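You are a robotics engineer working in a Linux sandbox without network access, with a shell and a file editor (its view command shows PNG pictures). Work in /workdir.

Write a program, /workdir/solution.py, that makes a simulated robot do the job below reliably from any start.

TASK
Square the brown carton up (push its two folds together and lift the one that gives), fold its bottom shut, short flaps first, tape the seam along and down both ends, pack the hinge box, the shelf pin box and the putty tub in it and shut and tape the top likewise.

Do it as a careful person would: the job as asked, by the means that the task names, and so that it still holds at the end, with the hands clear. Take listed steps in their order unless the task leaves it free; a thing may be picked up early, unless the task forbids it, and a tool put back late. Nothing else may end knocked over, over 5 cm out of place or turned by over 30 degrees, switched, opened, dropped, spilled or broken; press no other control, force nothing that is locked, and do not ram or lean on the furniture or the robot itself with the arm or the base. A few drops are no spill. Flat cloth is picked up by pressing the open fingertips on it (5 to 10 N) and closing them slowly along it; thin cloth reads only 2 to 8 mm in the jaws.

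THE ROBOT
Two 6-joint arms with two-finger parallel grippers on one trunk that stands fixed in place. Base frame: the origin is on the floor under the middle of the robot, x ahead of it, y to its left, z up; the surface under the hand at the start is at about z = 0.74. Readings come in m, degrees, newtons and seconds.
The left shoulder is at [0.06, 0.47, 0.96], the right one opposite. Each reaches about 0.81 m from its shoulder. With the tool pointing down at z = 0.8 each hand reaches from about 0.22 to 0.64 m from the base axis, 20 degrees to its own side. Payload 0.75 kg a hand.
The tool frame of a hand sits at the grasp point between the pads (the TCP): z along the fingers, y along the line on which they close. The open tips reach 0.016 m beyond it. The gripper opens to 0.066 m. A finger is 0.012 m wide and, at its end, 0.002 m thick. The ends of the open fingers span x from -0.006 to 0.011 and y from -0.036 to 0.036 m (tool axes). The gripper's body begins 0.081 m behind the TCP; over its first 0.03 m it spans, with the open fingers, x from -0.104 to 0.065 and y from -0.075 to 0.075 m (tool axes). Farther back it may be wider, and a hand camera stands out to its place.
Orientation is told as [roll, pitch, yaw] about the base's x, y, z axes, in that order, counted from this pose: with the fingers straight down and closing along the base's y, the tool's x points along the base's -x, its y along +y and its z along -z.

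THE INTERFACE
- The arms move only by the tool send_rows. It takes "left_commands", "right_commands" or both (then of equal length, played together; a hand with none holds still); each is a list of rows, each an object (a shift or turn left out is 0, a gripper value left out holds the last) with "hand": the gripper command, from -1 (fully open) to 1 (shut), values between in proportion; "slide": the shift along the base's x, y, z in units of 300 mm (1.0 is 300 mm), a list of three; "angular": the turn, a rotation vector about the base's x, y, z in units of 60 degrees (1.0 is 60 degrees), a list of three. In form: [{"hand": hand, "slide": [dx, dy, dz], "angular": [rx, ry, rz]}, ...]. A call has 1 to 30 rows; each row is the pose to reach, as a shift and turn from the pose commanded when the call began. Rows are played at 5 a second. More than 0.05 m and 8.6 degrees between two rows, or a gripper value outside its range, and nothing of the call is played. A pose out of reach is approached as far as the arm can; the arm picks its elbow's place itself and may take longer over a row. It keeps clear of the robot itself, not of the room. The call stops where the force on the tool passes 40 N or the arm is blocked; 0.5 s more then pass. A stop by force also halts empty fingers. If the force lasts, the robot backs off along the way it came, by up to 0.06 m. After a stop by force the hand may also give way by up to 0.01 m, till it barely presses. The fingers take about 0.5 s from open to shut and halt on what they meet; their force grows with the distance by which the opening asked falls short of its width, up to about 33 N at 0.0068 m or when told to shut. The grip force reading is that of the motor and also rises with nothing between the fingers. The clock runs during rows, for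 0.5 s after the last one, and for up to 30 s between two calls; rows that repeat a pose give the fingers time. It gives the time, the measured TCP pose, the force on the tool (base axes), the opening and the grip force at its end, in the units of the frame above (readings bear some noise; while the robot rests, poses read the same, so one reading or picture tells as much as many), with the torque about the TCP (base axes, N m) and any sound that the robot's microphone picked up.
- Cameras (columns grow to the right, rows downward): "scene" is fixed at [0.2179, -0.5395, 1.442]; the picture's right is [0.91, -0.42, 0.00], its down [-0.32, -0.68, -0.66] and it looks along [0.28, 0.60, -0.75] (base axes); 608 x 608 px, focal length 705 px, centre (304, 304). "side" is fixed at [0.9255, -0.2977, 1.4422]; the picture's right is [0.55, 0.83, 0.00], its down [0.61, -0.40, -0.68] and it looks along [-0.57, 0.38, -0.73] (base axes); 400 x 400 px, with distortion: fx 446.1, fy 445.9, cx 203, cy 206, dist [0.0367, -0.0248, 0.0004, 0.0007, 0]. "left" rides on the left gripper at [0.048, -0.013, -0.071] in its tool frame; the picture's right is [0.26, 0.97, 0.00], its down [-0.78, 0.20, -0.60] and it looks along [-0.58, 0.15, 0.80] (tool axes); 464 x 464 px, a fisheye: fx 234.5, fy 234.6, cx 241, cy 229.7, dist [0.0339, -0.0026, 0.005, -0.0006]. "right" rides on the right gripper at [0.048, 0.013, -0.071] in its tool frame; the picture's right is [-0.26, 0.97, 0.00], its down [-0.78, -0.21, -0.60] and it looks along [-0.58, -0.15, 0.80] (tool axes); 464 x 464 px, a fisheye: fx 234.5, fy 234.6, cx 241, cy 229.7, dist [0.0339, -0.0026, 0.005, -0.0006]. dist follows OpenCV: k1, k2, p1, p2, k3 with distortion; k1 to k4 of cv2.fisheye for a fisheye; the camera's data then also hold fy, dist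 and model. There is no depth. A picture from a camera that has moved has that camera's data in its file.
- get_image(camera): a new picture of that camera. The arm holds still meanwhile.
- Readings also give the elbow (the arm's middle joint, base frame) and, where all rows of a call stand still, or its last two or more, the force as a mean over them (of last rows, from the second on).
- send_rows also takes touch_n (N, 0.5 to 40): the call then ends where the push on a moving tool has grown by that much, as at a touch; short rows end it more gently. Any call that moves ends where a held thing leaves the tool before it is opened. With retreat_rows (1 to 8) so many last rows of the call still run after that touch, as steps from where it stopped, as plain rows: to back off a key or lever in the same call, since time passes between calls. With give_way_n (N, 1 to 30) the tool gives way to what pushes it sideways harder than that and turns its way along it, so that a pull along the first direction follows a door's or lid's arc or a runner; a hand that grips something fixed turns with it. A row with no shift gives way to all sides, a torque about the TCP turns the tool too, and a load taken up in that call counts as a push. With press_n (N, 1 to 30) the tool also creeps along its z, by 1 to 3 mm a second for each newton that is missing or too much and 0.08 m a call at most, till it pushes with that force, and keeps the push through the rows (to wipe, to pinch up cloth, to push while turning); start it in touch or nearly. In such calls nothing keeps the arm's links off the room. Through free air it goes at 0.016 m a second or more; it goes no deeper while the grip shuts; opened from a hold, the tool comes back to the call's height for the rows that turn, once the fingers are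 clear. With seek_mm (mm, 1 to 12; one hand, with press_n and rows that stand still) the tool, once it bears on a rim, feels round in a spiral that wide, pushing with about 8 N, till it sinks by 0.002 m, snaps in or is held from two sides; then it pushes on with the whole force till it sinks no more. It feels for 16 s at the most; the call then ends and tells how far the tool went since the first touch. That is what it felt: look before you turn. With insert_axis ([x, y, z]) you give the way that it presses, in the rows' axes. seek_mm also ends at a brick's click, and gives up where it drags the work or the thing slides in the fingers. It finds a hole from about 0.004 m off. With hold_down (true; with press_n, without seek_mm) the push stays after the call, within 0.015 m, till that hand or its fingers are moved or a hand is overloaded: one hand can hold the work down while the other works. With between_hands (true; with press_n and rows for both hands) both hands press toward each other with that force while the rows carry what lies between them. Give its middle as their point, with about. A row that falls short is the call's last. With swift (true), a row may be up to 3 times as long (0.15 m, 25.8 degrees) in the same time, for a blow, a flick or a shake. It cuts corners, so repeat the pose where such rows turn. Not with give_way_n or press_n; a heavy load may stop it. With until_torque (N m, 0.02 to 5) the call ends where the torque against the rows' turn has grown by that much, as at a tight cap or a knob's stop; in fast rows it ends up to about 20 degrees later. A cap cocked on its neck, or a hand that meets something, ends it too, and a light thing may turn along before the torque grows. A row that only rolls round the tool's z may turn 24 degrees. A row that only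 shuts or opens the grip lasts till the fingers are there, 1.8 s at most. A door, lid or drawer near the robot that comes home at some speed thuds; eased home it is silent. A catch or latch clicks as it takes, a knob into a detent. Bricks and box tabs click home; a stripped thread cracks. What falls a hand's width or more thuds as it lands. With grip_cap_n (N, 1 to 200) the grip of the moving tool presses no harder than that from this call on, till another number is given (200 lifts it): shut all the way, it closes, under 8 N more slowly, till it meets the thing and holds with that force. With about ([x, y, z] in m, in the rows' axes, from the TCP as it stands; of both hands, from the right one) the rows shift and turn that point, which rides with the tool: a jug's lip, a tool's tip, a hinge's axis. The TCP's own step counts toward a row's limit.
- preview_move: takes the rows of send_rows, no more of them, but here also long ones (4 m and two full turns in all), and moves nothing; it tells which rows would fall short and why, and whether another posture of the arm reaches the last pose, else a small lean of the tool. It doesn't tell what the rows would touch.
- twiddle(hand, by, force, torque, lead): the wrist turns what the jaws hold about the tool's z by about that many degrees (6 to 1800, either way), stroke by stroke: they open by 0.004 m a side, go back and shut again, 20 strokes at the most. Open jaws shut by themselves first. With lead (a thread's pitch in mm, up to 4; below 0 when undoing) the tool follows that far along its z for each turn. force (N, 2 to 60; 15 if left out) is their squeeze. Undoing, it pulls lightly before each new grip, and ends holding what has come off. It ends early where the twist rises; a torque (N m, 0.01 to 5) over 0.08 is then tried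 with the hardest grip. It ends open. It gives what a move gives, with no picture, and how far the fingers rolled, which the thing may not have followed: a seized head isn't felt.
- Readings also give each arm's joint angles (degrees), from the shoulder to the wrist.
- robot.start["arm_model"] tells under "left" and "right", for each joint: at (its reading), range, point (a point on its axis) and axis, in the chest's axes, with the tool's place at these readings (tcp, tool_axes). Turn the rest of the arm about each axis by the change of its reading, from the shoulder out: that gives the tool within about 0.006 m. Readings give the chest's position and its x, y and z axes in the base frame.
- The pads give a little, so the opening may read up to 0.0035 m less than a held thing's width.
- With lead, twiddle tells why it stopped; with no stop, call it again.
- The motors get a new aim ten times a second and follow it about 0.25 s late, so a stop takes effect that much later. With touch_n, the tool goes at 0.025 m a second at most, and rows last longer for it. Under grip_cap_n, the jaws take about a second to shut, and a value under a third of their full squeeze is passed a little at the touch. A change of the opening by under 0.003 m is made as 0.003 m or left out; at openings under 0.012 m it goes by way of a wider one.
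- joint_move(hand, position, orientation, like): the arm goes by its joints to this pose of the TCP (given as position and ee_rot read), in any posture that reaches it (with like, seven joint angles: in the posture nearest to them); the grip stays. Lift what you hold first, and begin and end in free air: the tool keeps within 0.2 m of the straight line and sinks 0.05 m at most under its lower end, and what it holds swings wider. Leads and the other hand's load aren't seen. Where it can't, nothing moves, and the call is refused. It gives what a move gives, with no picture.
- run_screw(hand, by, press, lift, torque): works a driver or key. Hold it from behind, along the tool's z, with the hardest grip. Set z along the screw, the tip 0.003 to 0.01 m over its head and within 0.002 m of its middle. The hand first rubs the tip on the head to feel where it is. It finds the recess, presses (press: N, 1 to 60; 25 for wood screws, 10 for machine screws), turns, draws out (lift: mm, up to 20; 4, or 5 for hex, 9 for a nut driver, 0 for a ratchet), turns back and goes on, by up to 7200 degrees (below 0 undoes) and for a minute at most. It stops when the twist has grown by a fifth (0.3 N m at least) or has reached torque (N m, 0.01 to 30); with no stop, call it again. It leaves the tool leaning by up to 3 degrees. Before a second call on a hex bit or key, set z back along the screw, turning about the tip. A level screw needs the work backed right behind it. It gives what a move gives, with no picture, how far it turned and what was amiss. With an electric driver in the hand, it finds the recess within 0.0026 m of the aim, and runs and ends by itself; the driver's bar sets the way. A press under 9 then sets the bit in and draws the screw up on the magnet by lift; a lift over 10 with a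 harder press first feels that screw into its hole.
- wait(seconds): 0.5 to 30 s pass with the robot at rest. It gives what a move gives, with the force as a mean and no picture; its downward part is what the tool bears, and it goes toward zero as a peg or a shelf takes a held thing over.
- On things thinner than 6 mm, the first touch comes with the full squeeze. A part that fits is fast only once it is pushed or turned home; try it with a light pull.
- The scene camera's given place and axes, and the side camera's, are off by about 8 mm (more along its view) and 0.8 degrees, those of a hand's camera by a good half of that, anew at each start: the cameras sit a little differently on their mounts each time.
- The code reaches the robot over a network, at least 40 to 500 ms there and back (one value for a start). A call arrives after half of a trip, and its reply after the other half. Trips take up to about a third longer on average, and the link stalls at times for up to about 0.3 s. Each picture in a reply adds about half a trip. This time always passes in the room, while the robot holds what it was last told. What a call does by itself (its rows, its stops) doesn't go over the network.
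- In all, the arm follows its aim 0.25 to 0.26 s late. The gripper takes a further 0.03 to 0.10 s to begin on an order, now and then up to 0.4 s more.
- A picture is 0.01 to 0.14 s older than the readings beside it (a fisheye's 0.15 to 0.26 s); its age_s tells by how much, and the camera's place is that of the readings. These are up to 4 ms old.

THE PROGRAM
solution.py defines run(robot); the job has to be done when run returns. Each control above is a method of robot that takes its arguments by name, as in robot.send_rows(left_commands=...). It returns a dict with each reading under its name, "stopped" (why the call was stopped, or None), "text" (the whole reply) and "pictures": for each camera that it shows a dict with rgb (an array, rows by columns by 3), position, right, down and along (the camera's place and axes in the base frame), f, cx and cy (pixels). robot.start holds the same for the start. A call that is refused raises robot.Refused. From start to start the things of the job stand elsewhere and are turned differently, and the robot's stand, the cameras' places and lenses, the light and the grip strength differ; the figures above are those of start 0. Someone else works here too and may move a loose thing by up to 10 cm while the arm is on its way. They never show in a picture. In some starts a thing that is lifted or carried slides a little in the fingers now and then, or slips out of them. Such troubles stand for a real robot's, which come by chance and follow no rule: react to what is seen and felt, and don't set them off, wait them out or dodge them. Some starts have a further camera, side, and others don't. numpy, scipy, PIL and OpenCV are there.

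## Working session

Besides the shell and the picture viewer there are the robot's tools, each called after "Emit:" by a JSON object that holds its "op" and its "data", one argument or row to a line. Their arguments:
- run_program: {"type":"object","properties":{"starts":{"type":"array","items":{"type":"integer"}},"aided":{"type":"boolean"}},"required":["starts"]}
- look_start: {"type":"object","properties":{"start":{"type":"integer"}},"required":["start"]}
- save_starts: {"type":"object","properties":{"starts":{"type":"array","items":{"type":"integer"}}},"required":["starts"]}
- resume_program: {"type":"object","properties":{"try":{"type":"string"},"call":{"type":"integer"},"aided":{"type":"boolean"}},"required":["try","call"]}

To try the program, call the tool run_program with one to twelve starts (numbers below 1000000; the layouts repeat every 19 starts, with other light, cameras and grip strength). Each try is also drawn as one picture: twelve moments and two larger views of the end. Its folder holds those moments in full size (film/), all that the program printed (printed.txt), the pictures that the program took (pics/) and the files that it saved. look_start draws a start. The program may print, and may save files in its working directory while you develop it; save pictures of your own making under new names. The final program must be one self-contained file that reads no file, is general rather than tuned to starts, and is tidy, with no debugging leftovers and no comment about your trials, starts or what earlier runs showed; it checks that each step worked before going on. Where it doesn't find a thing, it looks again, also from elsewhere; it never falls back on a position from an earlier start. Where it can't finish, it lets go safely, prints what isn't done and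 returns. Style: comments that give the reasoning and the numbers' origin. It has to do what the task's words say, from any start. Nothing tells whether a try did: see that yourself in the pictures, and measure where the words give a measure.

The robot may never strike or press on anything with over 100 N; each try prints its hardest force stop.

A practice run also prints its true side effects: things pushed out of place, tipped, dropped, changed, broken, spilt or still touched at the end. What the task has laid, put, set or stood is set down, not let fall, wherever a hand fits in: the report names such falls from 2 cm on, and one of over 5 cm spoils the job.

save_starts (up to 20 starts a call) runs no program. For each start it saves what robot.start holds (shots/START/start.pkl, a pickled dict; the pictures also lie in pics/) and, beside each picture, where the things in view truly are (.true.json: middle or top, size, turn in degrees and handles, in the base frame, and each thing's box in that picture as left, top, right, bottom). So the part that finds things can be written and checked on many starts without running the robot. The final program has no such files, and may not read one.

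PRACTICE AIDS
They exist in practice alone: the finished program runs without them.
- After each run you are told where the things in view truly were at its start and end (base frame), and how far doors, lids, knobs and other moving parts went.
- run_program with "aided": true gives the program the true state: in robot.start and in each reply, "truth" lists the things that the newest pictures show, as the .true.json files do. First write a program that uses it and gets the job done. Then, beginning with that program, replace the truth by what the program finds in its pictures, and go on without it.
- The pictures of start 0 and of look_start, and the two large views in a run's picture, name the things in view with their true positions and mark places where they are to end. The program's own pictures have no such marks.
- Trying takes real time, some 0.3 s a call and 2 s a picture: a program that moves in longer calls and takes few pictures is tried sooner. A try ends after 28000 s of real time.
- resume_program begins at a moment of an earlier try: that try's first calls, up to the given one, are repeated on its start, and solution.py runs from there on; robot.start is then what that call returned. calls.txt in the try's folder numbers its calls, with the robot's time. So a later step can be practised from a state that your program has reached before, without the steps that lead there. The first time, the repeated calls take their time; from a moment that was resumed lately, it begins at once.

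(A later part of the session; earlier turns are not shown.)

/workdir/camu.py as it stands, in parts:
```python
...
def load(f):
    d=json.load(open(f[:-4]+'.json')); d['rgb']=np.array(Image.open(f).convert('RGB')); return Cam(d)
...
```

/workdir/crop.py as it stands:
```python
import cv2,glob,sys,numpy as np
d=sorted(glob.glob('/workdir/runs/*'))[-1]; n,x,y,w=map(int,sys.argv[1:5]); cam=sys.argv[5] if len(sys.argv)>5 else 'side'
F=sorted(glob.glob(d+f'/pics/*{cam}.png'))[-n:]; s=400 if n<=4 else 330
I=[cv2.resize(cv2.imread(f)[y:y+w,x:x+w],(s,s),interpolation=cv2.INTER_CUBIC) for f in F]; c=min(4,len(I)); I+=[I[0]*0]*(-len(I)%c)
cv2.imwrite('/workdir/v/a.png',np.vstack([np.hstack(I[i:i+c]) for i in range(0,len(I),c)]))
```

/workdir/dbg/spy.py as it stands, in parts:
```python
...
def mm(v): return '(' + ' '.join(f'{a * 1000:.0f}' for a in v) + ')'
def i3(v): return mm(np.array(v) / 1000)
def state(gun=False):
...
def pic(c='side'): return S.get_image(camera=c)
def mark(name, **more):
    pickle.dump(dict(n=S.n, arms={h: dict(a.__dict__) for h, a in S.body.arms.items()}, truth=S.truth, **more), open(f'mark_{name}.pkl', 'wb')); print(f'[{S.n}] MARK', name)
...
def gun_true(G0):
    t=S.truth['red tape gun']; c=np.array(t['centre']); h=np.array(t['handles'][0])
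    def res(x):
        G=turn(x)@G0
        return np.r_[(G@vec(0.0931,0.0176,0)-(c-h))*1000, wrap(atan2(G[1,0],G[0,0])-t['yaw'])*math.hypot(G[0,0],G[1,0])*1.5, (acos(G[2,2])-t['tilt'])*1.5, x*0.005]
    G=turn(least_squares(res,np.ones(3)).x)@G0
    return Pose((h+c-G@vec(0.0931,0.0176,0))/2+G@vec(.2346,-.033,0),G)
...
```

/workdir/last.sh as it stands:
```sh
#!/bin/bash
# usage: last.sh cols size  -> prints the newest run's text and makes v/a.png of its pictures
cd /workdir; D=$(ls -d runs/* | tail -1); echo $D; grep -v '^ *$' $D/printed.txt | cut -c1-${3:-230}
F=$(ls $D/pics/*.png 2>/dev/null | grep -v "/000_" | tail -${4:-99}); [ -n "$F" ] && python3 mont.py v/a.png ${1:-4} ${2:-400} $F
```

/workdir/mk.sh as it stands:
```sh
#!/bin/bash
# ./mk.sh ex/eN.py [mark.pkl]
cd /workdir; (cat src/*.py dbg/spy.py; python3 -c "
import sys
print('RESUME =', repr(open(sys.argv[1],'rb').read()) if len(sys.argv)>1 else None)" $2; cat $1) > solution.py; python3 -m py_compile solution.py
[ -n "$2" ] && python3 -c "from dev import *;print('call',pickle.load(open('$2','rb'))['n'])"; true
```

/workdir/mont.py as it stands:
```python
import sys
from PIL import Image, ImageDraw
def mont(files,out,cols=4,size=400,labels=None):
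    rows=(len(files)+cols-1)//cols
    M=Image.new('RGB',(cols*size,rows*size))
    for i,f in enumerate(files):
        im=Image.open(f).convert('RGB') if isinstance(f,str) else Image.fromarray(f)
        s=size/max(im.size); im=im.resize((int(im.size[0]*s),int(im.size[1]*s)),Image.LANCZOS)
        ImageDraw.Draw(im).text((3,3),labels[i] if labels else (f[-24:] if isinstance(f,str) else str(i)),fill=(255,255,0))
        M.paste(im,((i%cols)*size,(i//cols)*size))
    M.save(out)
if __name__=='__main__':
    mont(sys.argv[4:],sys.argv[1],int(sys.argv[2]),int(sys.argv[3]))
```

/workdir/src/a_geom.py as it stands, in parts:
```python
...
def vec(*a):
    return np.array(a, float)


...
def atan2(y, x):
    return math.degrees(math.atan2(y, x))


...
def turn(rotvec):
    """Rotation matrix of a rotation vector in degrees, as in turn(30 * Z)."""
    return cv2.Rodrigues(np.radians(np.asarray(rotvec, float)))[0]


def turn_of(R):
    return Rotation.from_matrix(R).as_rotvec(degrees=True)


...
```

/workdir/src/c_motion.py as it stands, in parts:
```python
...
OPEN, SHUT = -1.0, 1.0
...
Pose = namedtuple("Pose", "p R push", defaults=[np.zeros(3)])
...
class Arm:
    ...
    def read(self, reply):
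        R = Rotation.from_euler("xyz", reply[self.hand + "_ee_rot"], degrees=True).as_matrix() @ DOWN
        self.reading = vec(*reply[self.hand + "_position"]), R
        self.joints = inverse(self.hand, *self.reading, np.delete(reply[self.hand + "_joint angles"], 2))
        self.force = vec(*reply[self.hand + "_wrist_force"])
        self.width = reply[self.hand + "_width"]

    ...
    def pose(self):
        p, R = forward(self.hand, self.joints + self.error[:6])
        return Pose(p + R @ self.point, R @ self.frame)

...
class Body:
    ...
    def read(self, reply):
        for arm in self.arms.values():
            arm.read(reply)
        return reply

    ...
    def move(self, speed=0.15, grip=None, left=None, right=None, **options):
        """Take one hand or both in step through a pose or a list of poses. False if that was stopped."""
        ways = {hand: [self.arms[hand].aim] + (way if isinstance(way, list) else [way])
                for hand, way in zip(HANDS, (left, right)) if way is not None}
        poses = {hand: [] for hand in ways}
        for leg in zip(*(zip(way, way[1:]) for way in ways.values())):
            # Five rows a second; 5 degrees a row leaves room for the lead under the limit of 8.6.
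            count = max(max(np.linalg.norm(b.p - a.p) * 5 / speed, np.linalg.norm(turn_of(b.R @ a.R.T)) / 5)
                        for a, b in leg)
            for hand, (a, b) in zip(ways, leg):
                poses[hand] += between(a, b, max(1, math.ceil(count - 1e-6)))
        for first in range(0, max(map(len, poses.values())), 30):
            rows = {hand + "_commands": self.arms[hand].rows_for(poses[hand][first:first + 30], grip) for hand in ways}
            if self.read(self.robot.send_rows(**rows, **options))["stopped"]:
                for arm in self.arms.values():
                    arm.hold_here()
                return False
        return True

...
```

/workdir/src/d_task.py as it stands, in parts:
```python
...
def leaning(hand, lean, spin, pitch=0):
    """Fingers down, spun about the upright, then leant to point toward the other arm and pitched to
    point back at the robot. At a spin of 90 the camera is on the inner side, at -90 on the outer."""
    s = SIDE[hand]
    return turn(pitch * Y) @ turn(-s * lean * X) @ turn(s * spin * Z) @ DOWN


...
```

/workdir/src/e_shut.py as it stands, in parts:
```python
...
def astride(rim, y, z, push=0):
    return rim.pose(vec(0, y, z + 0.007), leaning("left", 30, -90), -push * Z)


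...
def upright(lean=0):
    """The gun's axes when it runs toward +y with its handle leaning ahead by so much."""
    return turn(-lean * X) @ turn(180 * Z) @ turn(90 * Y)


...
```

View /workdir/v/a.png

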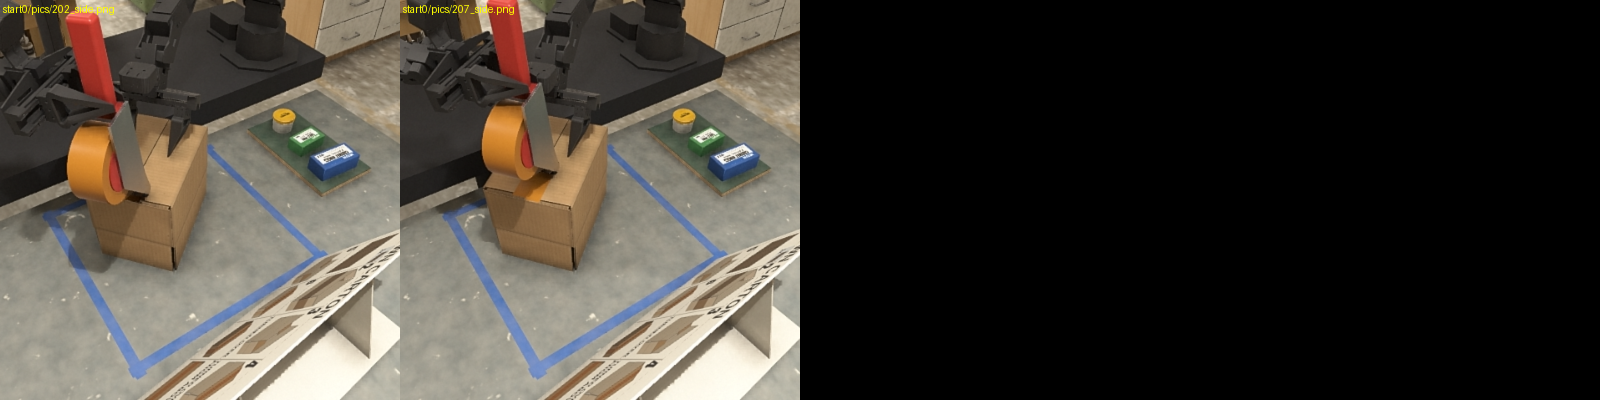

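```bash
cd /workdir; python3 - <<'E'
s=open('src/c_motion.py').read()
s=s.replace("""            # Five rows a second; 5 degrees a row leaves room for the lead under the limit of 8.6.
            count = max(max(np.linalg.norm(b.p - a.p) * 5 / speed, np.linalg.norm(turn_of(b.R @ a.R.T)) / 5)
                        for a, b in leg)
""","""            # Five rows a second; 5 degrees or 5 N a row leave room for the lead under the limit of 8.6 degrees.
            count = max(max(np.linalg.norm(b.p - a.p) * 5 / speed,
                            (np.linalg.norm(turn_of(b.R @ a.R.T)) + np.linalg.norm(b.push - a.push)) / 5)
                        for a, b in leg)
""")
open('src/c_motion.py','w').write(s)
E
cat > ex/f10.py <<'E'
def main(b):
    rim=M['rim']
    def P(y,z,fy=0,fz=0,lean=0): return rim.pose(vec(0,y,z),upright(lean),vec(0,fy,3-fz))
    def g(tag):
        t=gun_true(b.right.pose.R); print(f'[{S.n}]',tag,mm(rim.R.T@(t.p-rim.middle)),'slip',mm(rim.R.T@(t.p-b.right.pose.p)),'F',i3(rim.R.T@b.right.force),S.heard,'' if state()==S.__dict__.get('was') else state()); S.was=state(); S.heard=[]
    L=-30
    b.move(right=[P(-.14,-.065,0,0,L),P(-.126,-.065,0,0,L),P(-.126,-.065,10,0,L)],speed=.03); g('press')
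    for z in (-.04,-.015): b.move(right=P(-.126,z,10,-2,L),speed=.03); g(z)
    b.move(right=[P(-.126,0,9,-2,L),P(-.126,.012,6,-2,L)],speed=.03); g('corner')
    b.move(right=P(-.105,.014,3,0,L),speed=.03); g('over')
    b.move(right=P(-.10,.012,3,10,-10),speed=.03); g('down')
    b.move(right=P(-.05,.012,2,10),speed=.03); g('in')
    pic(); mark('half',rim=rim)
    side=lambda z,f=0: rim.pose(vec(.062,.04,z+.005),turn(-50*Z)@leaning('left',45,0),-f*Z)
    b.move(left=[astride(rim,0,.01),astride(rim,.03,.05)]); g('left off'); pic()
    b.move(left=[side(.04)],grip=SHUT); b.move(left=side(0,15),speed=.04); g('side')
    for y in (-.01,.03,.07,.10): b.move(right=P(y,.012,2,10,max(0,y-.035)*400),speed=.03); g(y)
    pic(); mark('edge',rim=rim)
    b.move(right=P(.105,.012,0,5,48),speed=.03); g('lean')
    b.move(right=P(.13,.008,0,3,48),speed=.03); g('out')
    b.move(right=P(.127,-.012,-3,2,48),speed=.03); g('round')
    for z in (-.025,-.05): b.move(right=P(.126,z,-10,1,48),speed=.03); g(z)
    pic(); mark('end',rim=rim)
    b.move(right=[P(.15,-.05,0,0,48)],speed=.03); g('off'); b.move(right=[P(.15,.08,0,0,20)],speed=.05); g('up'); pic()
E
./mk.sh ex/f10.py runs/032_start0/mark_ready.pkl
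```

```text
call 155
```

Emit:
{"op": "resume_program", "data": {
  "try": "032_start0",
  "call": 155,
  "aided": true
}}

```text
start 0: the program ran to its end; ended at 559 s after 26 calls; force stops 0; side effects: return carton front bottom is still touched; carton tape gun is still touched; picture: runs/036_start0/film.png
truly, at the start (base frame, m): brown carton middle [0.38, -0.095, 0.742], turned 90.0 degrees; hinge box middle [0.45, 0.378, 0.77], turned -94.0 degrees; brown carton inside top [0.425, -0.095, 0.818], turned 90.0 degrees; shelf pin box middle [0.36, 0.38, 0.767], turned -86.0 degrees; putty tub middle [0.275, 0.381, 0.772], turned -91.0 degrees; brown carton front top flap middle [0.291, -0.095, 0.742], turned to 0.0 degrees (shut 90.0, open 0.0); brown carton back top flap middle [0.291, 0.055, 0.751], turned to 0.0 degrees (shut 90.0, open 0.0); brown carton left top flap middle [0.295, -0.13, 0.748], turned to 0.0 degrees (shut 90.0, open 0.0); brown carton back wall middle [0.38, 0.055, 0.751], turned to 178.0 degrees (shut 90.0, open 0.0); brown carton left wall middle [0.38, -0.13, 0.748], turned to 2.0 degrees (shut 90.0, open 0.0); returns board middle [0.365, 0.379, 0.746], turned -91.0 degrees; brown carton right top flap middle [0.295, 0.09, 0.744], turned to -0.0 degrees (shut 90.0, open 0.0); brown carton left bottom flap middle [0.465, -0.13, 0.748], turned to 0.0 degrees (shut 90.0, open 0.0); brown carton front bottom flap middle [0.469, -0.095, 0.742], turned to 0.0 degrees (shut 90.0, open 0.0); brown carton back bottom flap middle [0.469, 0.055, 0.751], turned to 0.0 degrees (shut 90.0, open 0.0); red tape gun middle [0.384, -0.331, 0.769], turned 11.0 degrees
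truly, at the end (base frame, m): brown carton middle [0.364, 0.11, 0.867], turned 137.0 degrees; hinge box middle [0.45, 0.378, 0.77], turned -94.0 degrees; brown carton inside top [0.312, 0.053, 0.911], turned 137.0 degrees; shelf pin box middle [0.36, 0.38, 0.767], turned -86.0 degrees; putty tub middle [0.275, 0.381, 0.772], turned -91.0 degrees; brown carton front bottom flap middle [0.338, 0.082, 0.917], turned to 90.8 degrees (shut 90.0, open 0.0); brown carton left bottom flap middle [0.366, 0.005, 0.904], turned to 104.1 degrees (shut 90.0, open 0.0); red tape gun middle [0.273, 0.094, 1.124], turned -18.0 degrees; brown carton left wall middle [0.392, -0.021, 0.866], turned to 88.3 degrees (shut 90.0, open 0.0); brown carton back bottom flap middle [0.283, 0.028, 0.917], turned to 90.5 degrees (shut 90.0, open 0.0); brown carton right bottom flap middle [0.255, 0.104, 0.909], turned to 96.0 degrees (shut 90.0, open 0.0); brown carton back wall middle [0.257, 0.0, 0.867], turned to 91.7 degrees (shut 90.0, open 0.0); brown carton front top flap middle [0.364, 0.11, 0.778], turned to 0.2 degrees (shut 90.0, open 0.0); brown carton left top flap middle [0.392, -0.021, 0.782], turned to -0.0 degrees (shut 90.0, open 0.0); brown carton back top flap middle [0.257, 0.001, 0.778], turned to 1.9 degrees (shut 90.0, open 0.0); carton leaflet middle [0.735, -0.024, 0.873], turned -84.0 degrees
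truly, parts that move: brown carton front top flap turns from 90 (shut) to 0 (open) degrees: 0 at the start, -0.5 to 1.1 on the way, 0.2 at the end; brown carton back top flap turns from 90 (shut) to 0 (open) degrees: 0 at the start, 0 to 2.7 on the way, 1.9 at the end; brown carton left top flap turns from 90 (shut) to 0 (open) degrees: 0 at the start, 0 to 0 on the way, -0 at the end; brown carton back wall turns from 90 (shut) to 0 (open) degrees: 178 at the start, 91.2 to 178 on the way, 91.7 at the end; brown carton left wall turns from 90 (shut) to 0 (open) degrees: 2 at the start, 2 to 88.8 on the way, 88.3 at the end; brown carton right top flap turns from 90 (shut) to 0 (open) degrees: -0 at the start, -0 to -0 on the way, -0 at the end; brown carton left bottom flap turns from 90 (shut) to 0 (open) degrees: 0 at the start, 0 to 104.1 on the way, 104.1 at the end; brown carton front bottom flap turns from 90 (shut) to 0 (open) degrees: 0 at the start, 0 to 90.9 on the way, 90.8 at the end
```

```bash
cd /workdir; ./last.sh 4 400 230; python3 crop.py 5 40 40 240
```

```text
runs/036_start0
[156] press (1 -124 -78) slip (5 -4 -3) F (5 -7 -7) [] W=88 carton(418 21 866) y131.0 t90
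[157] -0.04 (3 -124 -55) slip (5 -6 -3) F (1 -4 -10) [] 
[158] -0.015 (4 -125 -32) slip (6 -7 -4) F (1 -6 -9) ['rip'] 
[159] corner (9 -118 6) slip (9 -7 -5) F (2 -3 -9) ['rip'] 
[160] over (8 -119 6) slip (9 -9 -6) F (7 -4 -3) ['rip'] 
[161] down (7 -118 6) slip (11 -9 -3) F (0 -5 2) [] 
[162] in (4 -118 7) slip (5 -32 -2) F (-3 -8 7) [] 
[163] MARK half
[164] left off (18 -37 -4) slip (24 1 -4) F (0 -0 -3) [] W=89 carton(364 112 866) y137.0 t90
[167] side (15 -37 -7) slip (21 1 -5) F (-1 -0 -2) [] BT=2 W=89 carton(365 110 868) y137.0 t90
[168] -0.01 (29 -34 -15) slip (38 -7 -6) F (-5 -6 -4) [] BT=2 W=88 carton(364 110 867) y137.0 t90
[169] 0.03 (67 -31 -11) slip (71 -25 -2) F (-3 -9 -3) ['rip'] BT=3 W=88 carton(363 109 867) y137.0 t90
[170] 0.07 (66 -22 9) slip (66 -48 8) F (-2 -9 2) [] BT=3 W=88 carton(363 109 866) y137.0 t90
[171] 0.1 (58 26 16) slip (59 -45 15) F (-6 -9 0) [] BT=2 W=88 carton(364 110 866) y137.0 t90
[172] MARK edge
[173] lean (29 82 12) slip (34 -23 6) F (-4 -5 -0) ['snap'] 
[174] out (34 103 12) slip (34 -22 6) F (-5 -6 0) [] 
[175] round (37 88 12) slip (34 -22 7) F (-2 -2 7) [] 
[176] -0.025 (42 69 11) slip (33 -22 9) F (-1 4 10) [] LB=100 BT=2 W=88 carton(364 110 866) y137.0 t90
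[177] -0.05 (41 66 13) slip (39 -31 27) F (-2 6 12) [] LB=104 BT=2 W=88 carton(364 110 866) y137.0 t90
[178] MARK end
[179] off (48 94 14) slip (47 -39 38) F (-4 -6 6) [] 
[180] up (47 149 59) slip (48 -4 -10) F (3 5 -7) [] LB=104 BT=2 W=88 carton(364 110 867) y137.0 t90
```

View /workdir/v/a.png

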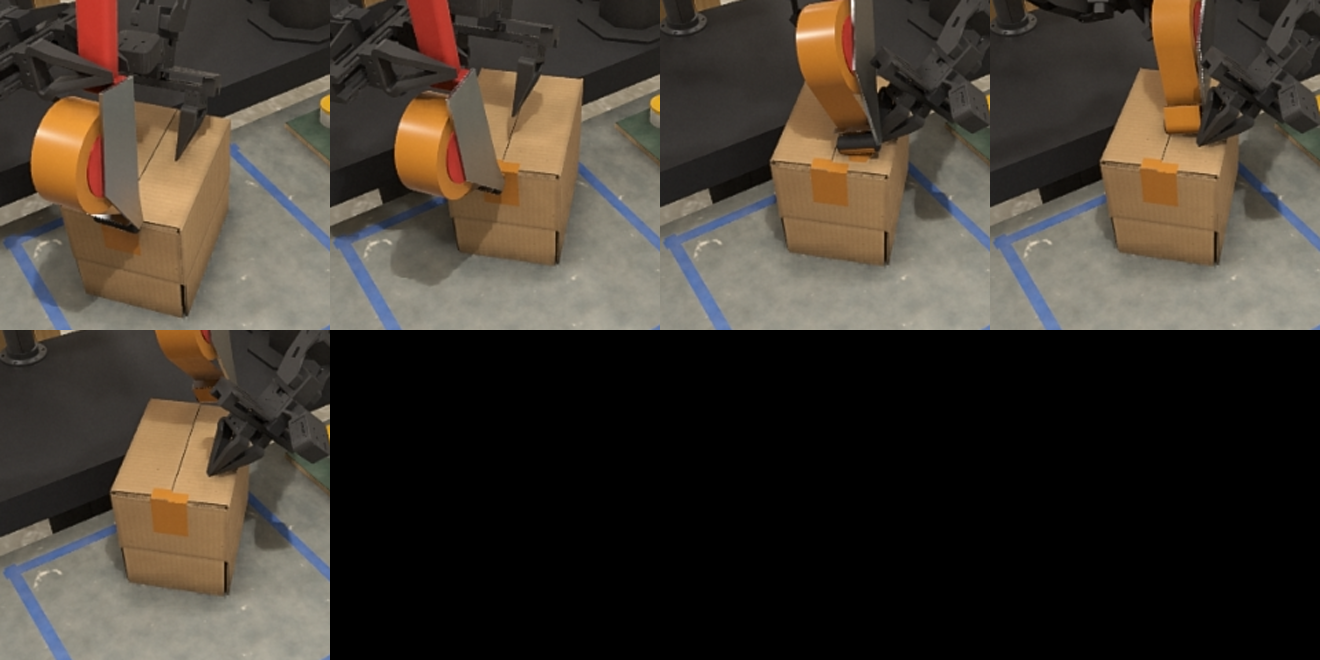

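```bash
cd /workdir
python3 - <<'E'
s=open('ex/f10.py').read()
s=s.replace("L=-30","L=-35")
s=s.replace("""    b.move(right=[P(-.126,0,9,-2,L),P(-.126,.012,6,-2,L)],speed=.03); g('corner')
    b.move(right=P(-.105,.014,3,0,L),speed=.03); g('over')
    b.move(right=P(-.10,.012,3,10,-10),speed=.03); g('down')
""","""    b.move(right=[P(-.126,.005,10,-2,L),P(-.126,.028,7,-2,-25)],speed=.03); g('corner')
    b.move(right=P(-.103,.022,1,-1,-15),speed=.03); g('over')
    b.move(right=P(-.103,.012,1,10,-5),speed=.03); g('down')
""")
s=s.replace("""g('in')
""","""g('in')
    if (rim.R.T@b.right.force)[1]<-6: return
""")
open('ex/f10.py','w').write(s)
E
./mk.sh ex/f10.py runs/032_start0/mark_ready.pkl
```

```text
call 155
```

Emit:
{"op": "resume_program", "data": {
  "try": "032_start0",
  "call": 155,
  "aided": true
}}

```text
start 0: the program ran to its end; ended at 558 s after 26 calls; force stops 1, the hardest at 40 N; side effects: return carton front bottom is still touched; carton tape gun is still touched; picture: runs/037_start0/film.png
truly, at the start (base frame, m): brown carton middle [0.38, -0.095, 0.742], turned 90.0 degrees; hinge box middle [0.45, 0.378, 0.77], turned -94.0 degrees; brown carton inside top [0.425, -0.095, 0.818], turned 90.0 degrees; shelf pin box middle [0.36, 0.38, 0.767], turned -86.0 degrees; putty tub middle [0.275, 0.381, 0.772], turned -91.0 degrees; brown carton front top flap middle [0.291, -0.095, 0.742], turned to 0.0 degrees (shut 90.0, open 0.0); brown carton back top flap middle [0.291, 0.055, 0.751], turned to 0.0 degrees (shut 90.0, open 0.0); brown carton left top flap middle [0.295, -0.13, 0.748], turned to 0.0 degrees (shut 90.0, open 0.0); brown carton back wall middle [0.38, 0.055, 0.751], turned to 178.0 degrees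 (shut 90.0, open 0.0); brown carton left wall middle [0.38, -0.13, 0.748], turned to 2.0 degrees (shut 90.0, open 0.0); returns board middle [0.365, 0.379, 0.746], turned -91.0 degrees; brown carton right top flap middle [0.295, 0.09, 0.744], turned to -0.0 degrees (shut 90.0, open 0.0); brown carton left bottom flap middle [0.465, -0.13, 0.748], turned to 0.0 degrees (shut 90.0, open 0.0); brown carton front bottom flap middle [0.469, -0.095, 0.742], turned to 0.0 degrees (shut 90.0, open 0.0); brown carton back bottom flap middle [0.469, 0.055, 0.751], turned to 0.0 degrees (shut 90.0, open 0.0); red tape gun middle [0.384, -0.331, 0.769], turned 11.0 degrees
truly, at the end (base frame, m): brown carton middle [0.418, 0.018, 0.866], turned 131.0 degrees; hinge box middle [0.45, 0.378, 0.77], turned -94.0 degrees; brown carton inside top [0.361, -0.033, 0.911], turned 131.0 degrees; shelf pin box middle [0.36, 0.38, 0.767], turned -86.0 degrees; putty tub middle [0.275, 0.381, 0.772], turned -91.0 degrees; brown carton front bottom flap middle [0.39, -0.007, 0.917], turned to 90.5 degrees (shut 90.0, open 0.0); red tape gun middle [0.225, 0.128, 0.967], turned -67.0 degrees; brown carton right bottom flap middle [0.31, 0.024, 0.909], turned to 96.0 degrees (shut 90.0, open 0.0); brown carton back bottom flap middle [0.329, -0.055, 0.917], turned to 90.5 degrees (shut 90.0, open 0.0); brown carton left bottom flap middle [0.408, -0.086, 0.909], turned to 96.5 degrees (shut 90.0, open 0.0); brown carton front top flap middle [0.419, 0.018, 0.778], turned to -0.2 degrees (shut 90.0, open 0.0); brown carton back wall middle [0.3, -0.08, 0.867], turned to 91.6 degrees (shut 90.0, open 0.0); brown carton left wall middle [0.432, -0.116, 0.866], turned to 88.4 degrees (shut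 90.0, open 0.0); brown carton back top flap middle [0.301, -0.079, 0.778], turned to 1.4 degrees (shut 90.0, open 0.0); brown carton left top flap middle [0.432, -0.116, 0.782], turned to -0.0 degrees (shut 90.0, open 0.0); returns board middle [0.365, 0.379, 0.746], turned -91.0 degrees
truly, parts that move: brown carton front top flap turns from 90 (shut) to 0 (open) degrees: 0 at the start, -0.2 to 1.2 on the way, -0.2 at the end; brown carton back top flap turns from 90 (shut) to 0 (open) degrees: 0 at the start, 0 to 2.7 on the way, 1.4 at the end; brown carton left top flap turns from 90 (shut) to 0 (open) degrees: 0 at the start, 0 to 0 on the way, -0 at the end; brown carton back wall turns from 90 (shut) to 0 (open) degrees: 178 at the start, 91.6 to 178 on the way, 91.6 at the end; brown carton left wall turns from 90 (shut) to 0 (open) degrees: 2 at the start, 2 to 88.4 on the way, 88.4 at the end; brown carton right top flap turns from 90 (shut) to 0 (open) degrees: -0 at the start, -0 to -0 on the way, -0 at the end; brown carton left bottom flap turns from 90 (shut) to 0 (open) degrees: 0 at the start, 0 to 96.5 on the way, 96.5 at the end; brown carton front bottom flap turns from 90 (shut) to 0 (open) degrees: 0 at the start, 0 to 90.6 on the way, 90.5 at the end
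```

```bash
cd /workdir; ./last.sh 4 400 230; python3 crop.py 4 40 10 260
```

```text
runs/037_start0
[156] press (0 -125 -77) slip (4 -5 -2) F (2 -7 -7) [] W=88 carton(418 21 866) y131.0 t90
[157] -0.04 (1 -125 -58) slip (5 -8 -6) F (1 -4 -10) [] 
[158] -0.015 (4 -125 -34) slip (7 -7 -6) F (2 -5 -9) ['rip'] 
[159] corner (15 -103 24) slip (17 -4 -3) F (2 -1 -9) ['rip'] 
[160] over (13 -102 14) slip (16 -6 -4) F (8 -0 -5) [] 
[161] down (14 -92 12) slip (16 3 0) F (0 -2 9) ['rip'] 
[162] in (8 -34 11) slip (9 6 0) F (-3 -2 5) ['rip, rip'] 
[163] MARK half
[164] left off (7 -34 11) slip (8 6 0) F (-3 -2 4) [] 
[167] side (7 -33 11) slip (8 6 1) F (-3 -1 4) [] BT=2 W=88 carton(418 20 866) y131.0 t90
[168] -0.01 (6 6 11) slip (8 5 1) F (-3 -2 7) ['rip'] 
[169] 0.03 (6 46 11) slip (8 7 1) F (-3 -4 6) ['rip'] 
[170] 0.07 (1 78 11) slip (3 7 -2) F (-2 -3 8) ['rip'] 
[171] 0.1 (-6 95 12) slip (-4 0 -1) F (-3 -4 7) ['rip'] BT=2 W=88 carton(417 20 866) y131.0 t90
[172] MARK edge
[173] lean (-8 99 12) slip (-5 -1 -2) F (-4 -4 2) [] BT=3 W=88 carton(417 19 866) y131.0 t90
[174] out (-7 134 -8) slip (-5 2 -3) F (-4 -5 -2) [] 
[175] round (-6 127 -28) slip (-6 3 -4) F (-1 -1 -2) [] 
[176] -0.025 (-3 128 -43) slip (-10 10 -8) F (-1 5 0) ['snap'] BT=2 W=88 carton(418 18 866) y131.0 t90
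[177] -0.05 (-7 128 -68) slip (-12 13 -9) F (-2 6 0) [] 
[178] MARK end
[179] off (-17 166 -64) slip (-13 13 -10) F (-5 -6 -3) [] 
[180] STOP stopped in row 6 (right hand): the force on the tool passed its limit at 40 N (the readings are from after the stop); the commanded pose is now the measured one
[180] up (-23 157 -92) slip (-14 13 -7) F (-1 -1 -3) [] W=88 carton(418 18 866) y131.0 t90
```

View /workdir/v/a.png

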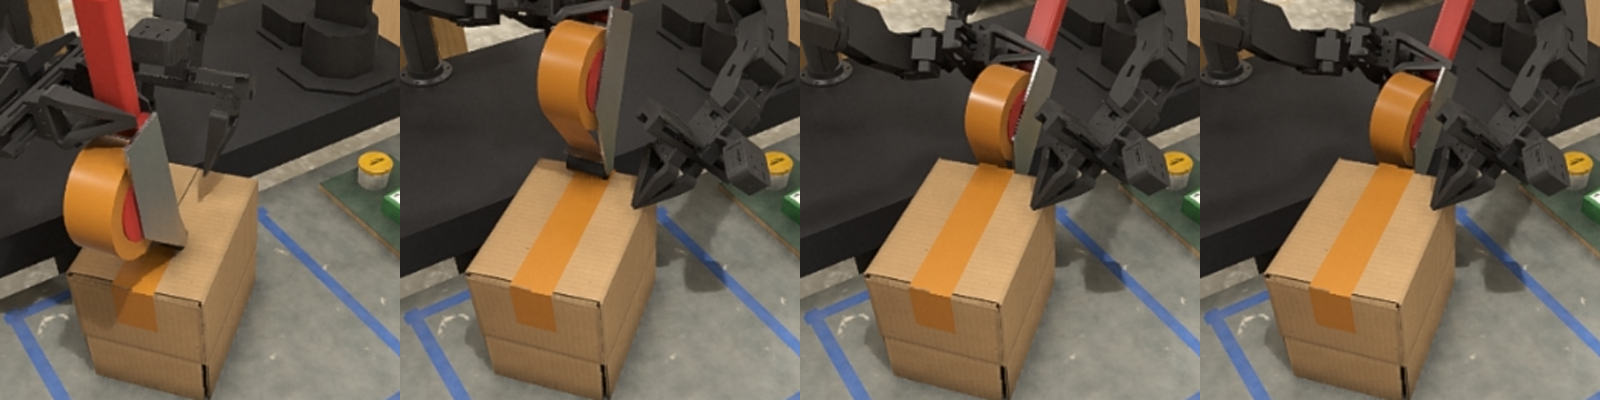

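```bash
cd /workdir; cat > t10.py <<'E'
from dev import *
C=pickle.load(open('runs/037_start0/calls.pkl','rb'))
for c in C: print(c['n'],np.delete(c['rep']['right_joint angles'],2),np.round(c['rep']['right_position'],3),np.round(c['rep']['right_wrist_force']),np.round(c['rep']['right_moment'],1),c['rep']['right_width'], np.round(c['rep']['left_elbow'],2))
E
python3 t10.py; ls runs/037_start0/film
```

```text
156 [ 27.1  18.4 124.5  -3.2 -53.8  35.8] [ 0.53 -0.22  0.99] [ 6. -4. -7.] [-0.5 -0.6  0. ] 0.0219 [0.15 0.3  1.2 ]
157 [ 27.5  14.9 123.3  -4.6 -48.9  36.1] [ 0.53 -0.21  1.01] [  4.  -3. -10.] [-0.5 -0.7  0. ] 0.022 [0.15 0.3  1.2 ]
158 [ 27.5  11.5 122.   -5.5 -44.2  36.9] [ 0.53 -0.21  1.04] [ 5. -3. -9.] [-0.6 -0.7  0. ] 0.022 [0.15 0.3  1.2 ]
159 [ 32.5   3.2 119.5   1.9 -35.2  26.9] [ 0.51 -0.19  1.1 ] [ 2.  0. -9.] [-0.  -0.2 -0. ] 0.0218 [0.15 0.3  1.2 ]
160 [ 39.1   2.  120.2  15.1 -37.1   4.9] [ 0.48 -0.17  1.11] [ 6.  5. -5.] [-0.1  0.1  0.1] 0.0218 [0.15 0.3  1.2 ]
161 [ 43.4   2.1 120.8  20.6 -40.6  -7.1] [ 0.47 -0.15  1.11] [ 2. -2.  9.] [0.3 0.4 0.1] 0.0217 [0.15 0.3  1.2 ]
162 [ 55.4   4.1 117.8  36.  -44.6 -25.8] [ 0.42 -0.09  1.12] [-1. -4.  5.] [0.2 0.1 0.1] 0.0217 [0.15 0.3  1.2 ]
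164 [ 55.5   4.2 117.8  36.1 -44.6 -25.8] [ 0.42 -0.09  1.12] [-1. -4.  4.] [0.2 0.2 0. ] 0.0217 [0.13 0.33 1.22]
166 [ 55.5   4.2 117.7  36.2 -44.6 -25.9] [ 0.42 -0.09  1.12] [-1. -3.  4.] [0.2 0.2 0. ] 0.0217 [0.18 0.37 1.22]
167 [ 55.6   4.3 117.7  36.2 -44.6 -26. ] [ 0.42 -0.09  1.12] [-1. -3.  4.] [0.2 0.1 0. ] 0.0217 [0.2  0.36 1.21]
168 [ 61.7   6.2 115.2  43.6 -47.5 -31.7] [ 0.4  -0.06  1.12] [-1. -4.  7.] [0.2 0.3 0.2] 0.0217 [0.2  0.36 1.21]
169 [ 67.4   9.  111.2  50.3 -50.1 -37.9] [ 0.37 -0.03  1.12] [ 0. -5.  6.] [0.2 0.1 0.1] 0.0217 [0.2  0.36 1.21]
170 [ 77.5  16.4 100.6  58.2 -55.8 -62.3] [0.32 0.04 1.12] [ 0. -4.  8.] [-0.1 -0.2  0.1] 0.0217 [0.2  0.36 1.21]
171 [ 83.8  24.5  90.6  61.5 -58.5 -80.5] [0.27 0.09 1.11] [ 1. -5.  7.] [-0.6 -0.4  0.2] 0.0217 [0.2  0.36 1.21]
173 [  88.3   34.6   81.    61.   -60.1 -101.9] [0.23 0.14 1.08] [-0. -5.  2.] [-0.5  0.   0. ] 0.0217 [0.2  0.36 1.21]
174 [  90.1   39.    74.9   64.   -60.5 -101.6] [0.21 0.16 1.06] [ 1. -7. -2.] [0.2 0.1 0.1] 0.0217 [0.2  0.36 1.21]
175 [ 89.3  40.5  76.5  62.2 -61.9 -98.6] [0.22 0.16 1.04] [ 0. -1. -2.] [0.3 0.3 0.1] 0.0217 [0.2  0.36 1.21]
176 [ 88.5  41.4  77.2  60.6 -63.  -95.8] [0.23 0.15 1.04] [-4.  3.  0.] [0.5 0.4 0. ] 0.0218 [0.2  0.36 1.21]
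177 [ 88.4  43.5  78.2  59.4 -64.6 -92.7] [0.23 0.15 1.01] [-5.  3.  0.] [ 0.4  0.7 -0.1] 0.0219 [0.2  0.36 1.21]
179 [ 91.9  46.8  71.2  62.2 -64.  -98.4] [0.2  0.18 1.01] [ 0. -8. -3.] [ 0.3  0.  -0.1] 0.0219 [0.2  0.36 1.21]
180 [ 90.   45.5  74.8  65.4 -61.3 -93.3] [0.22 0.16 0.99] [-0. -2. -3.] [ 0.2  0.1 -0. ] 0.0219 [0.2  0.36 1.21]
00_512s.png
01_512s.png
02_512s.png
03_541s.png
04_541s.png
05_541s.png
06_541s.png
07_541s.png
08_541s.png
09_558s.png
10_558s.png
11_558s.png
```

View /workdir/runs/037_start0/film.png

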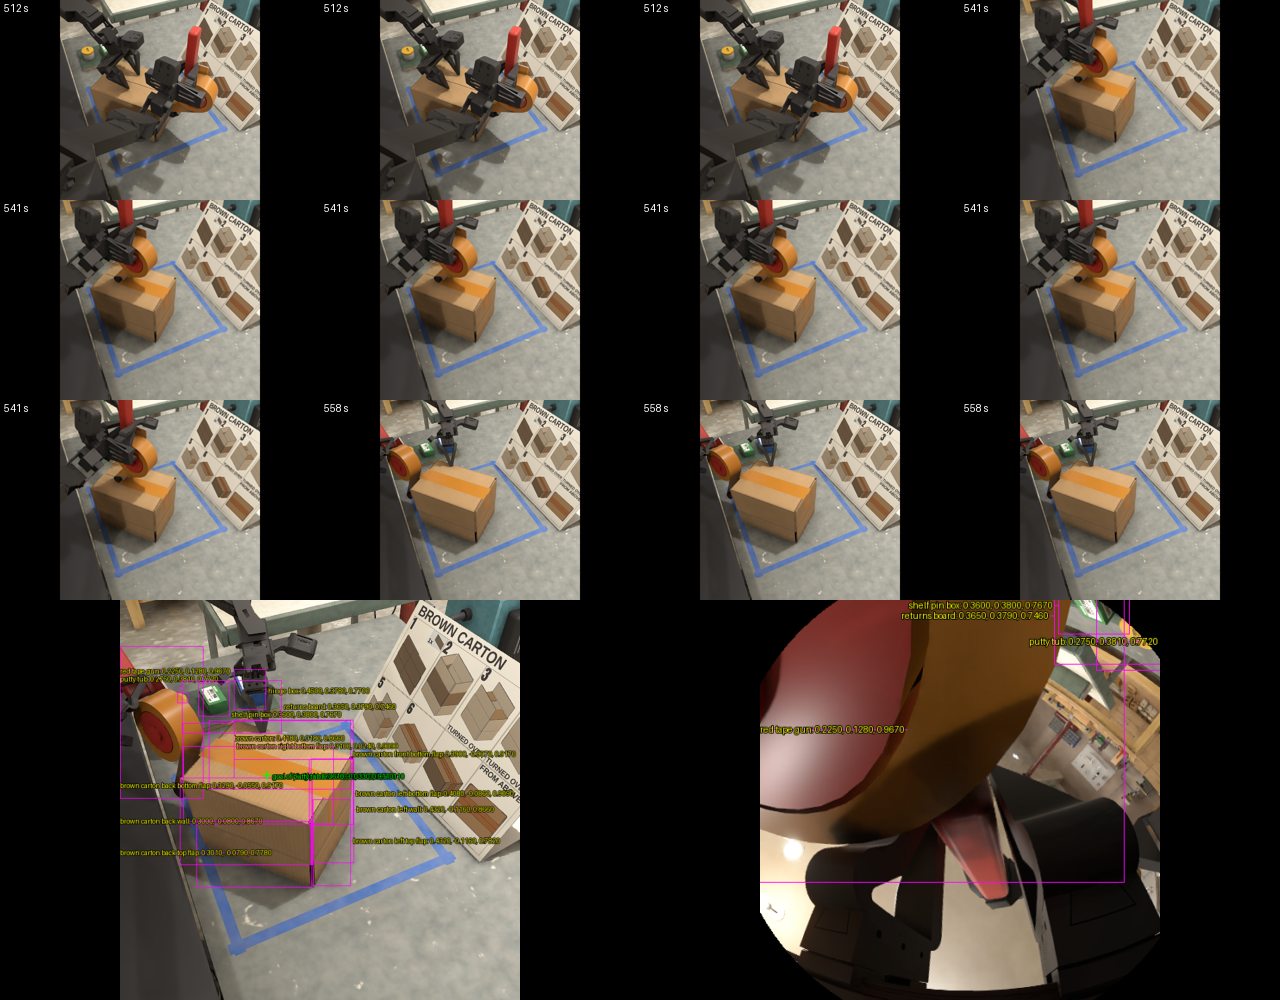

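```bash
cd /workdir
cat > ex/f11.py <<'E'
def main(b):
    rim=M['rim']
    def P(y,z,fy=0,fz=0,lean=0): return rim.pose(vec(0,y,z),upright(lean),vec(0,fy,3-fz))
    def g(tag):
        t=gun_true(b.right.pose.R); G=rim.R.T@t.R; print(f'[{S.n}]',tag,mm(rim.R.T@(t.p-rim.middle)),'lean',round(atan2(-G[1,0],-G[2,0])),'slip',mm(rim.R.T@(t.p-b.right.pose.p)),'F',i3(rim.R.T@b.right.force),S.heard,'' if state()==S.__dict__.get('was') else state()); S.was=state(); S.heard=[]
    b.move(right=P(.105,.012,0,8,62),speed=.03); g('lean')
    b.move(right=P(.115,.012,0,0,62),speed=.03); g('out')
    b.move(right=P(.128,.003,0,0,62),speed=.03); g('round')
    b.move(right=P(.126,-.006,-5,0,62),speed=.03); g('round')
    for z in (-.01,-.025,-.04): b.move(right=P(.126,z,-10,0,62),speed=.03); g(z)
    mark('end',rim=rim)
    for l in (55,48,41,34): 
        b.move(right=P(.126,-.04,-10,0,l),speed=.03); h=S.heard; g(l)
        if 'snap' in str(h): break
    b.move(right=[P(.14,-.04,0,0,l)],speed=.03); g('off')
    for z in (-.02,0,.02,.04,.06):
        ok=b.move(right=[P(.14,z,0,0,35)],speed=.05); g('up')
        if not ok: pic(); return
    b.move(right=[P(-.15,.06,0,0,0)])
    b.move(left=[b.left.aim._replace(push=0*Z),Pose(b.left.aim.p+.04*Z,b.left.aim.R),Pose(vec(.25,.17,.93),leaning('left',50,60))],grip=OPEN); pic('left')
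E
./mk.sh ex/f11.py runs/037_start0/mark_edge.pkl
```

```text
call 172
```

Emit:
{"op": "resume_program", "data": {
  "try": "037_start0",
  "call": 172,
  "aided": true
}}

```text
start 0: the program ran to its end; ended at 561 s after 12 calls; force stops 1, the hardest at 40 N; side effects: return carton front bottom is still touched; carton tape gun is still touched; picture: runs/038_start0/film.png
truly, at the start (base frame, m): brown carton middle [0.38, -0.095, 0.742], turned 90.0 degrees; hinge box middle [0.45, 0.378, 0.77], turned -94.0 degrees; brown carton inside top [0.425, -0.095, 0.818], turned 90.0 degrees; shelf pin box middle [0.36, 0.38, 0.767], turned -86.0 degrees; putty tub middle [0.275, 0.381, 0.772], turned -91.0 degrees; brown carton front top flap middle [0.291, -0.095, 0.742], turned to 0.0 degrees (shut 90.0, open 0.0); brown carton back top flap middle [0.291, 0.055, 0.751], turned to 0.0 degrees (shut 90.0, open 0.0); brown carton left top flap middle [0.295, -0.13, 0.748], turned to 0.0 degrees (shut 90.0, open 0.0); brown carton back wall middle [0.38, 0.055, 0.751], turned to 178.0 degrees (shut 90.0, open 0.0); brown carton left wall middle [0.38, -0.13, 0.748], turned to 2.0 degrees (shut 90.0, open 0.0); returns board middle [0.365, 0.379, 0.746], turned -91.0 degrees; brown carton right top flap middle [0.295, 0.09, 0.744], turned to -0.0 degrees (shut 90.0, open 0.0); brown carton left bottom flap middle [0.465, -0.13, 0.748], turned to 0.0 degrees (shut 90.0, open 0.0); brown carton front bottom flap middle [0.469, -0.095, 0.742], turned to 0.0 degrees (shut 90.0, open 0.0); brown carton back bottom flap middle [0.469, 0.055, 0.751], turned to 0.0 degrees (shut 90.0, open 0.0); red tape gun middle [0.384, -0.331, 0.769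], turned 11.0 degrees
truly, at the end (base frame, m): brown carton middle [0.419, 0.018, 0.866], turned 131.0 degrees; hinge box middle [0.45, 0.378, 0.77], turned -94.0 degrees; brown carton inside top [0.361, -0.033, 0.911], turned 131.0 degrees; shelf pin box middle [0.36, 0.38, 0.767], turned -86.0 degrees; putty tub middle [0.275, 0.381, 0.772], turned -91.0 degrees; brown carton front bottom flap middle [0.39, -0.008, 0.917], turned to 90.5 degrees (shut 90.0, open 0.0); red tape gun middle [0.233, 0.115, 0.959], turned -70.0 degrees; brown carton right bottom flap middle [0.31, 0.023, 0.909], turned to 96.0 degrees (shut 90.0, open 0.0); brown carton right wall middle [0.286, 0.052, 0.867], turned to 88.4 degrees (shut 90.0, open 0.0); brown carton back bottom flap middle [0.329, -0.056, 0.917], turned to 90.5 degrees (shut 90.0, open 0.0); brown carton left bottom flap middle [0.409, -0.087, 0.909], turned to 96.4 degrees (shut 90.0, open 0.0); brown carton front top flap middle [0.419, 0.018, 0.778], turned to -0.2 degrees (shut 90.0, open 0.0); brown carton back wall middle [0.301, -0.081, 0.867], turned to 91.6 degrees (shut 90.0, open 0.0); brown carton left wall middle [0.433, -0.116, 0.866], turned to 88.4 degrees (shut 90.0, open 0.0); brown carton back top flap middle [0.301, -0.08, 0.778], turned to 1.5 degrees (shut 90.0, open 0.0); brown carton left top flap middle [0.433, -0.116, 0.782], turned to -0.0 degrees (shut 90.0, open 0.0)
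truly, parts that move: brown carton front top flap turns from 90 (shut) to 0 (open) degrees: 0 at the start, -0.4 to 1.2 on the way, -0.2 at the end; brown carton back top flap turns from 90 (shut) to 0 (open) degrees: 0 at the start, 0 to 2.9 on the way, 1.5 at the end; brown carton left top flap turns from 90 (shut) to 0 (open) degrees: 0 at the start, 0 to 0 on the way, -0 at the end; brown carton back wall turns from 90 (shut) to 0 (open) degrees: 178 at the start, 91.6 to 178 on the way, 91.6 at the end; brown carton left wall turns from 90 (shut) to 0 (open) degrees: 2 at the start, 2 to 88.4 on the way, 88.4 at the end; brown carton right top flap turns from 90 (shut) to 0 (open) degrees: -0 at the start, -0 to -0 on the way, -0 at the end; brown carton left bottom flap turns from 90 (shut) to 0 (open) degrees: 0 at the start, 0 to 96.5 on the way, 96.4 at the end; brown carton front bottom flap turns from 90 (shut) to 0 (open) degrees: 0 at the start, 0 to 90.6 on the way, 90.5 at the end
```

```bash
cd /workdir; ./last.sh 2 464 230
```

```text
runs/038_start0
[173] lean (-11 101 11) lean 65 slip (-8 0 -3) F (-3 -4 4) [] BT=3 W=88 carton(417 19 866) y131.0 t90
[174] out (-9 116 8) lean 62 slip (-8 1 -4) F (-5 -6 -1) [] 
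[175] round (-8 131 -11) lean 60 slip (-6 3 -7) F (-5 -5 -3) [] 
[176] round (-5 127 -26) lean 59 slip (-8 4 -8) F (-1 -0 -1) [] BT=2 W=88 carton(418 19 866) y131.0 t90
[177] -0.01 (-8 126 -35) lean 56 slip (-14 9 -11) F (-2 4 -2) ['rip'] BT=2 W=88 carton(418 18 866) y131.0 t90
[178] -0.025 (-9 126 -48) lean 56 slip (-14 9 -11) F (-1 6 -2) ['rip'] 
[179] -0.04 (-9 125 -62) lean 56 slip (-15 8 -10) F (-0 6 -1) [] 
[179] MARK end
[180] 55 (-12 126 -74) lean 48 slip (-15 14 -12) F (6 12 -7) [] 
[181] 48 (-11 130 -72) lean 41 slip (-16 18 -12) F (6 11 -9) ['snap'] BT=2 W=88 carton(419 18 866) y131.0 t90
[182] off (-19 161 -57) lean 42 slip (-15 15 -12) F (-6 -6 -2) [] 
[183] STOP stopped in row 3 (right hand): the force on the tool passed its limit at 40 N (the readings are from after the stop); the commanded pose is now the measured one
[183] up (-27 155 -104) lean 34 slip (-16 18 -7) F (-1 -1 -3) [] W=88 carton(419 18 866) y131.0 t90
```

View /workdir/v/a.png

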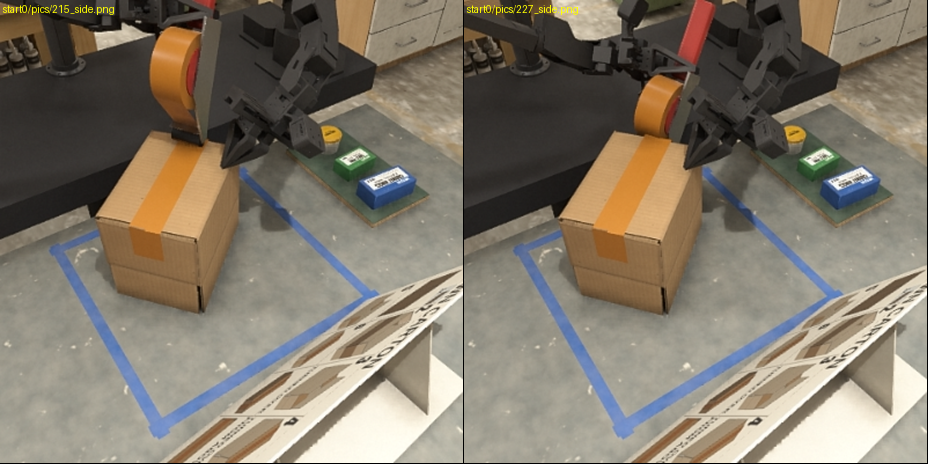

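```bash
cd /workdir; cat > ex/f11.py <<'E'
def main(b):
    rim=M['rim']
    def P(y,z,fy=0,fz=0,lean=0): return rim.pose(vec(0,y,z),upright(lean),vec(0,fy,3-fz))
    def g(tag):
        t=gun_true(b.right.pose.R); G=rim.R.T@t.R; print(f'[{S.n}]',tag,mm(rim.R.T@(t.p-rim.middle)),'lean',round(atan2(-G[1,0],-G[2,0])),'slip',mm(rim.R.T@(t.p-b.right.pose.p)),'F',i3(b.right.force),S.last['right_moment'],(b.right.joints-b.right.goal).round(1),S.heard); S.heard=[]
    for l in (55,48): 
        b.move(right=P(.126,-.04,-10,0,l),speed=.03); h=S.heard; g(l)
    b.move(right=[P(.135,-.04,0,0,l)],speed=.03); g('off')
    for z in (-.035,-.03,-.02,-.01,0,.01,.02,.04,.06):
        ok=b.move(right=[P(.135,z,0,0,48)],speed=.025); g(z)
        if not ok: pic(); pic('scene'); return
    b.move(right=[P(-.15,.06,0,0,0)],speed=.05); g('back')
    b.move(left=[b.left.aim._replace(push=0*Z),Pose(b.left.aim.p+.04*Z,b.left.aim.R),Pose(vec(.25,.17,.93),leaning('left',50,60))],grip=OPEN); pic('left')
E
./mk.sh ex/f11.py runs/038_start0/mark_end.pkl
```

```text
call 179
```

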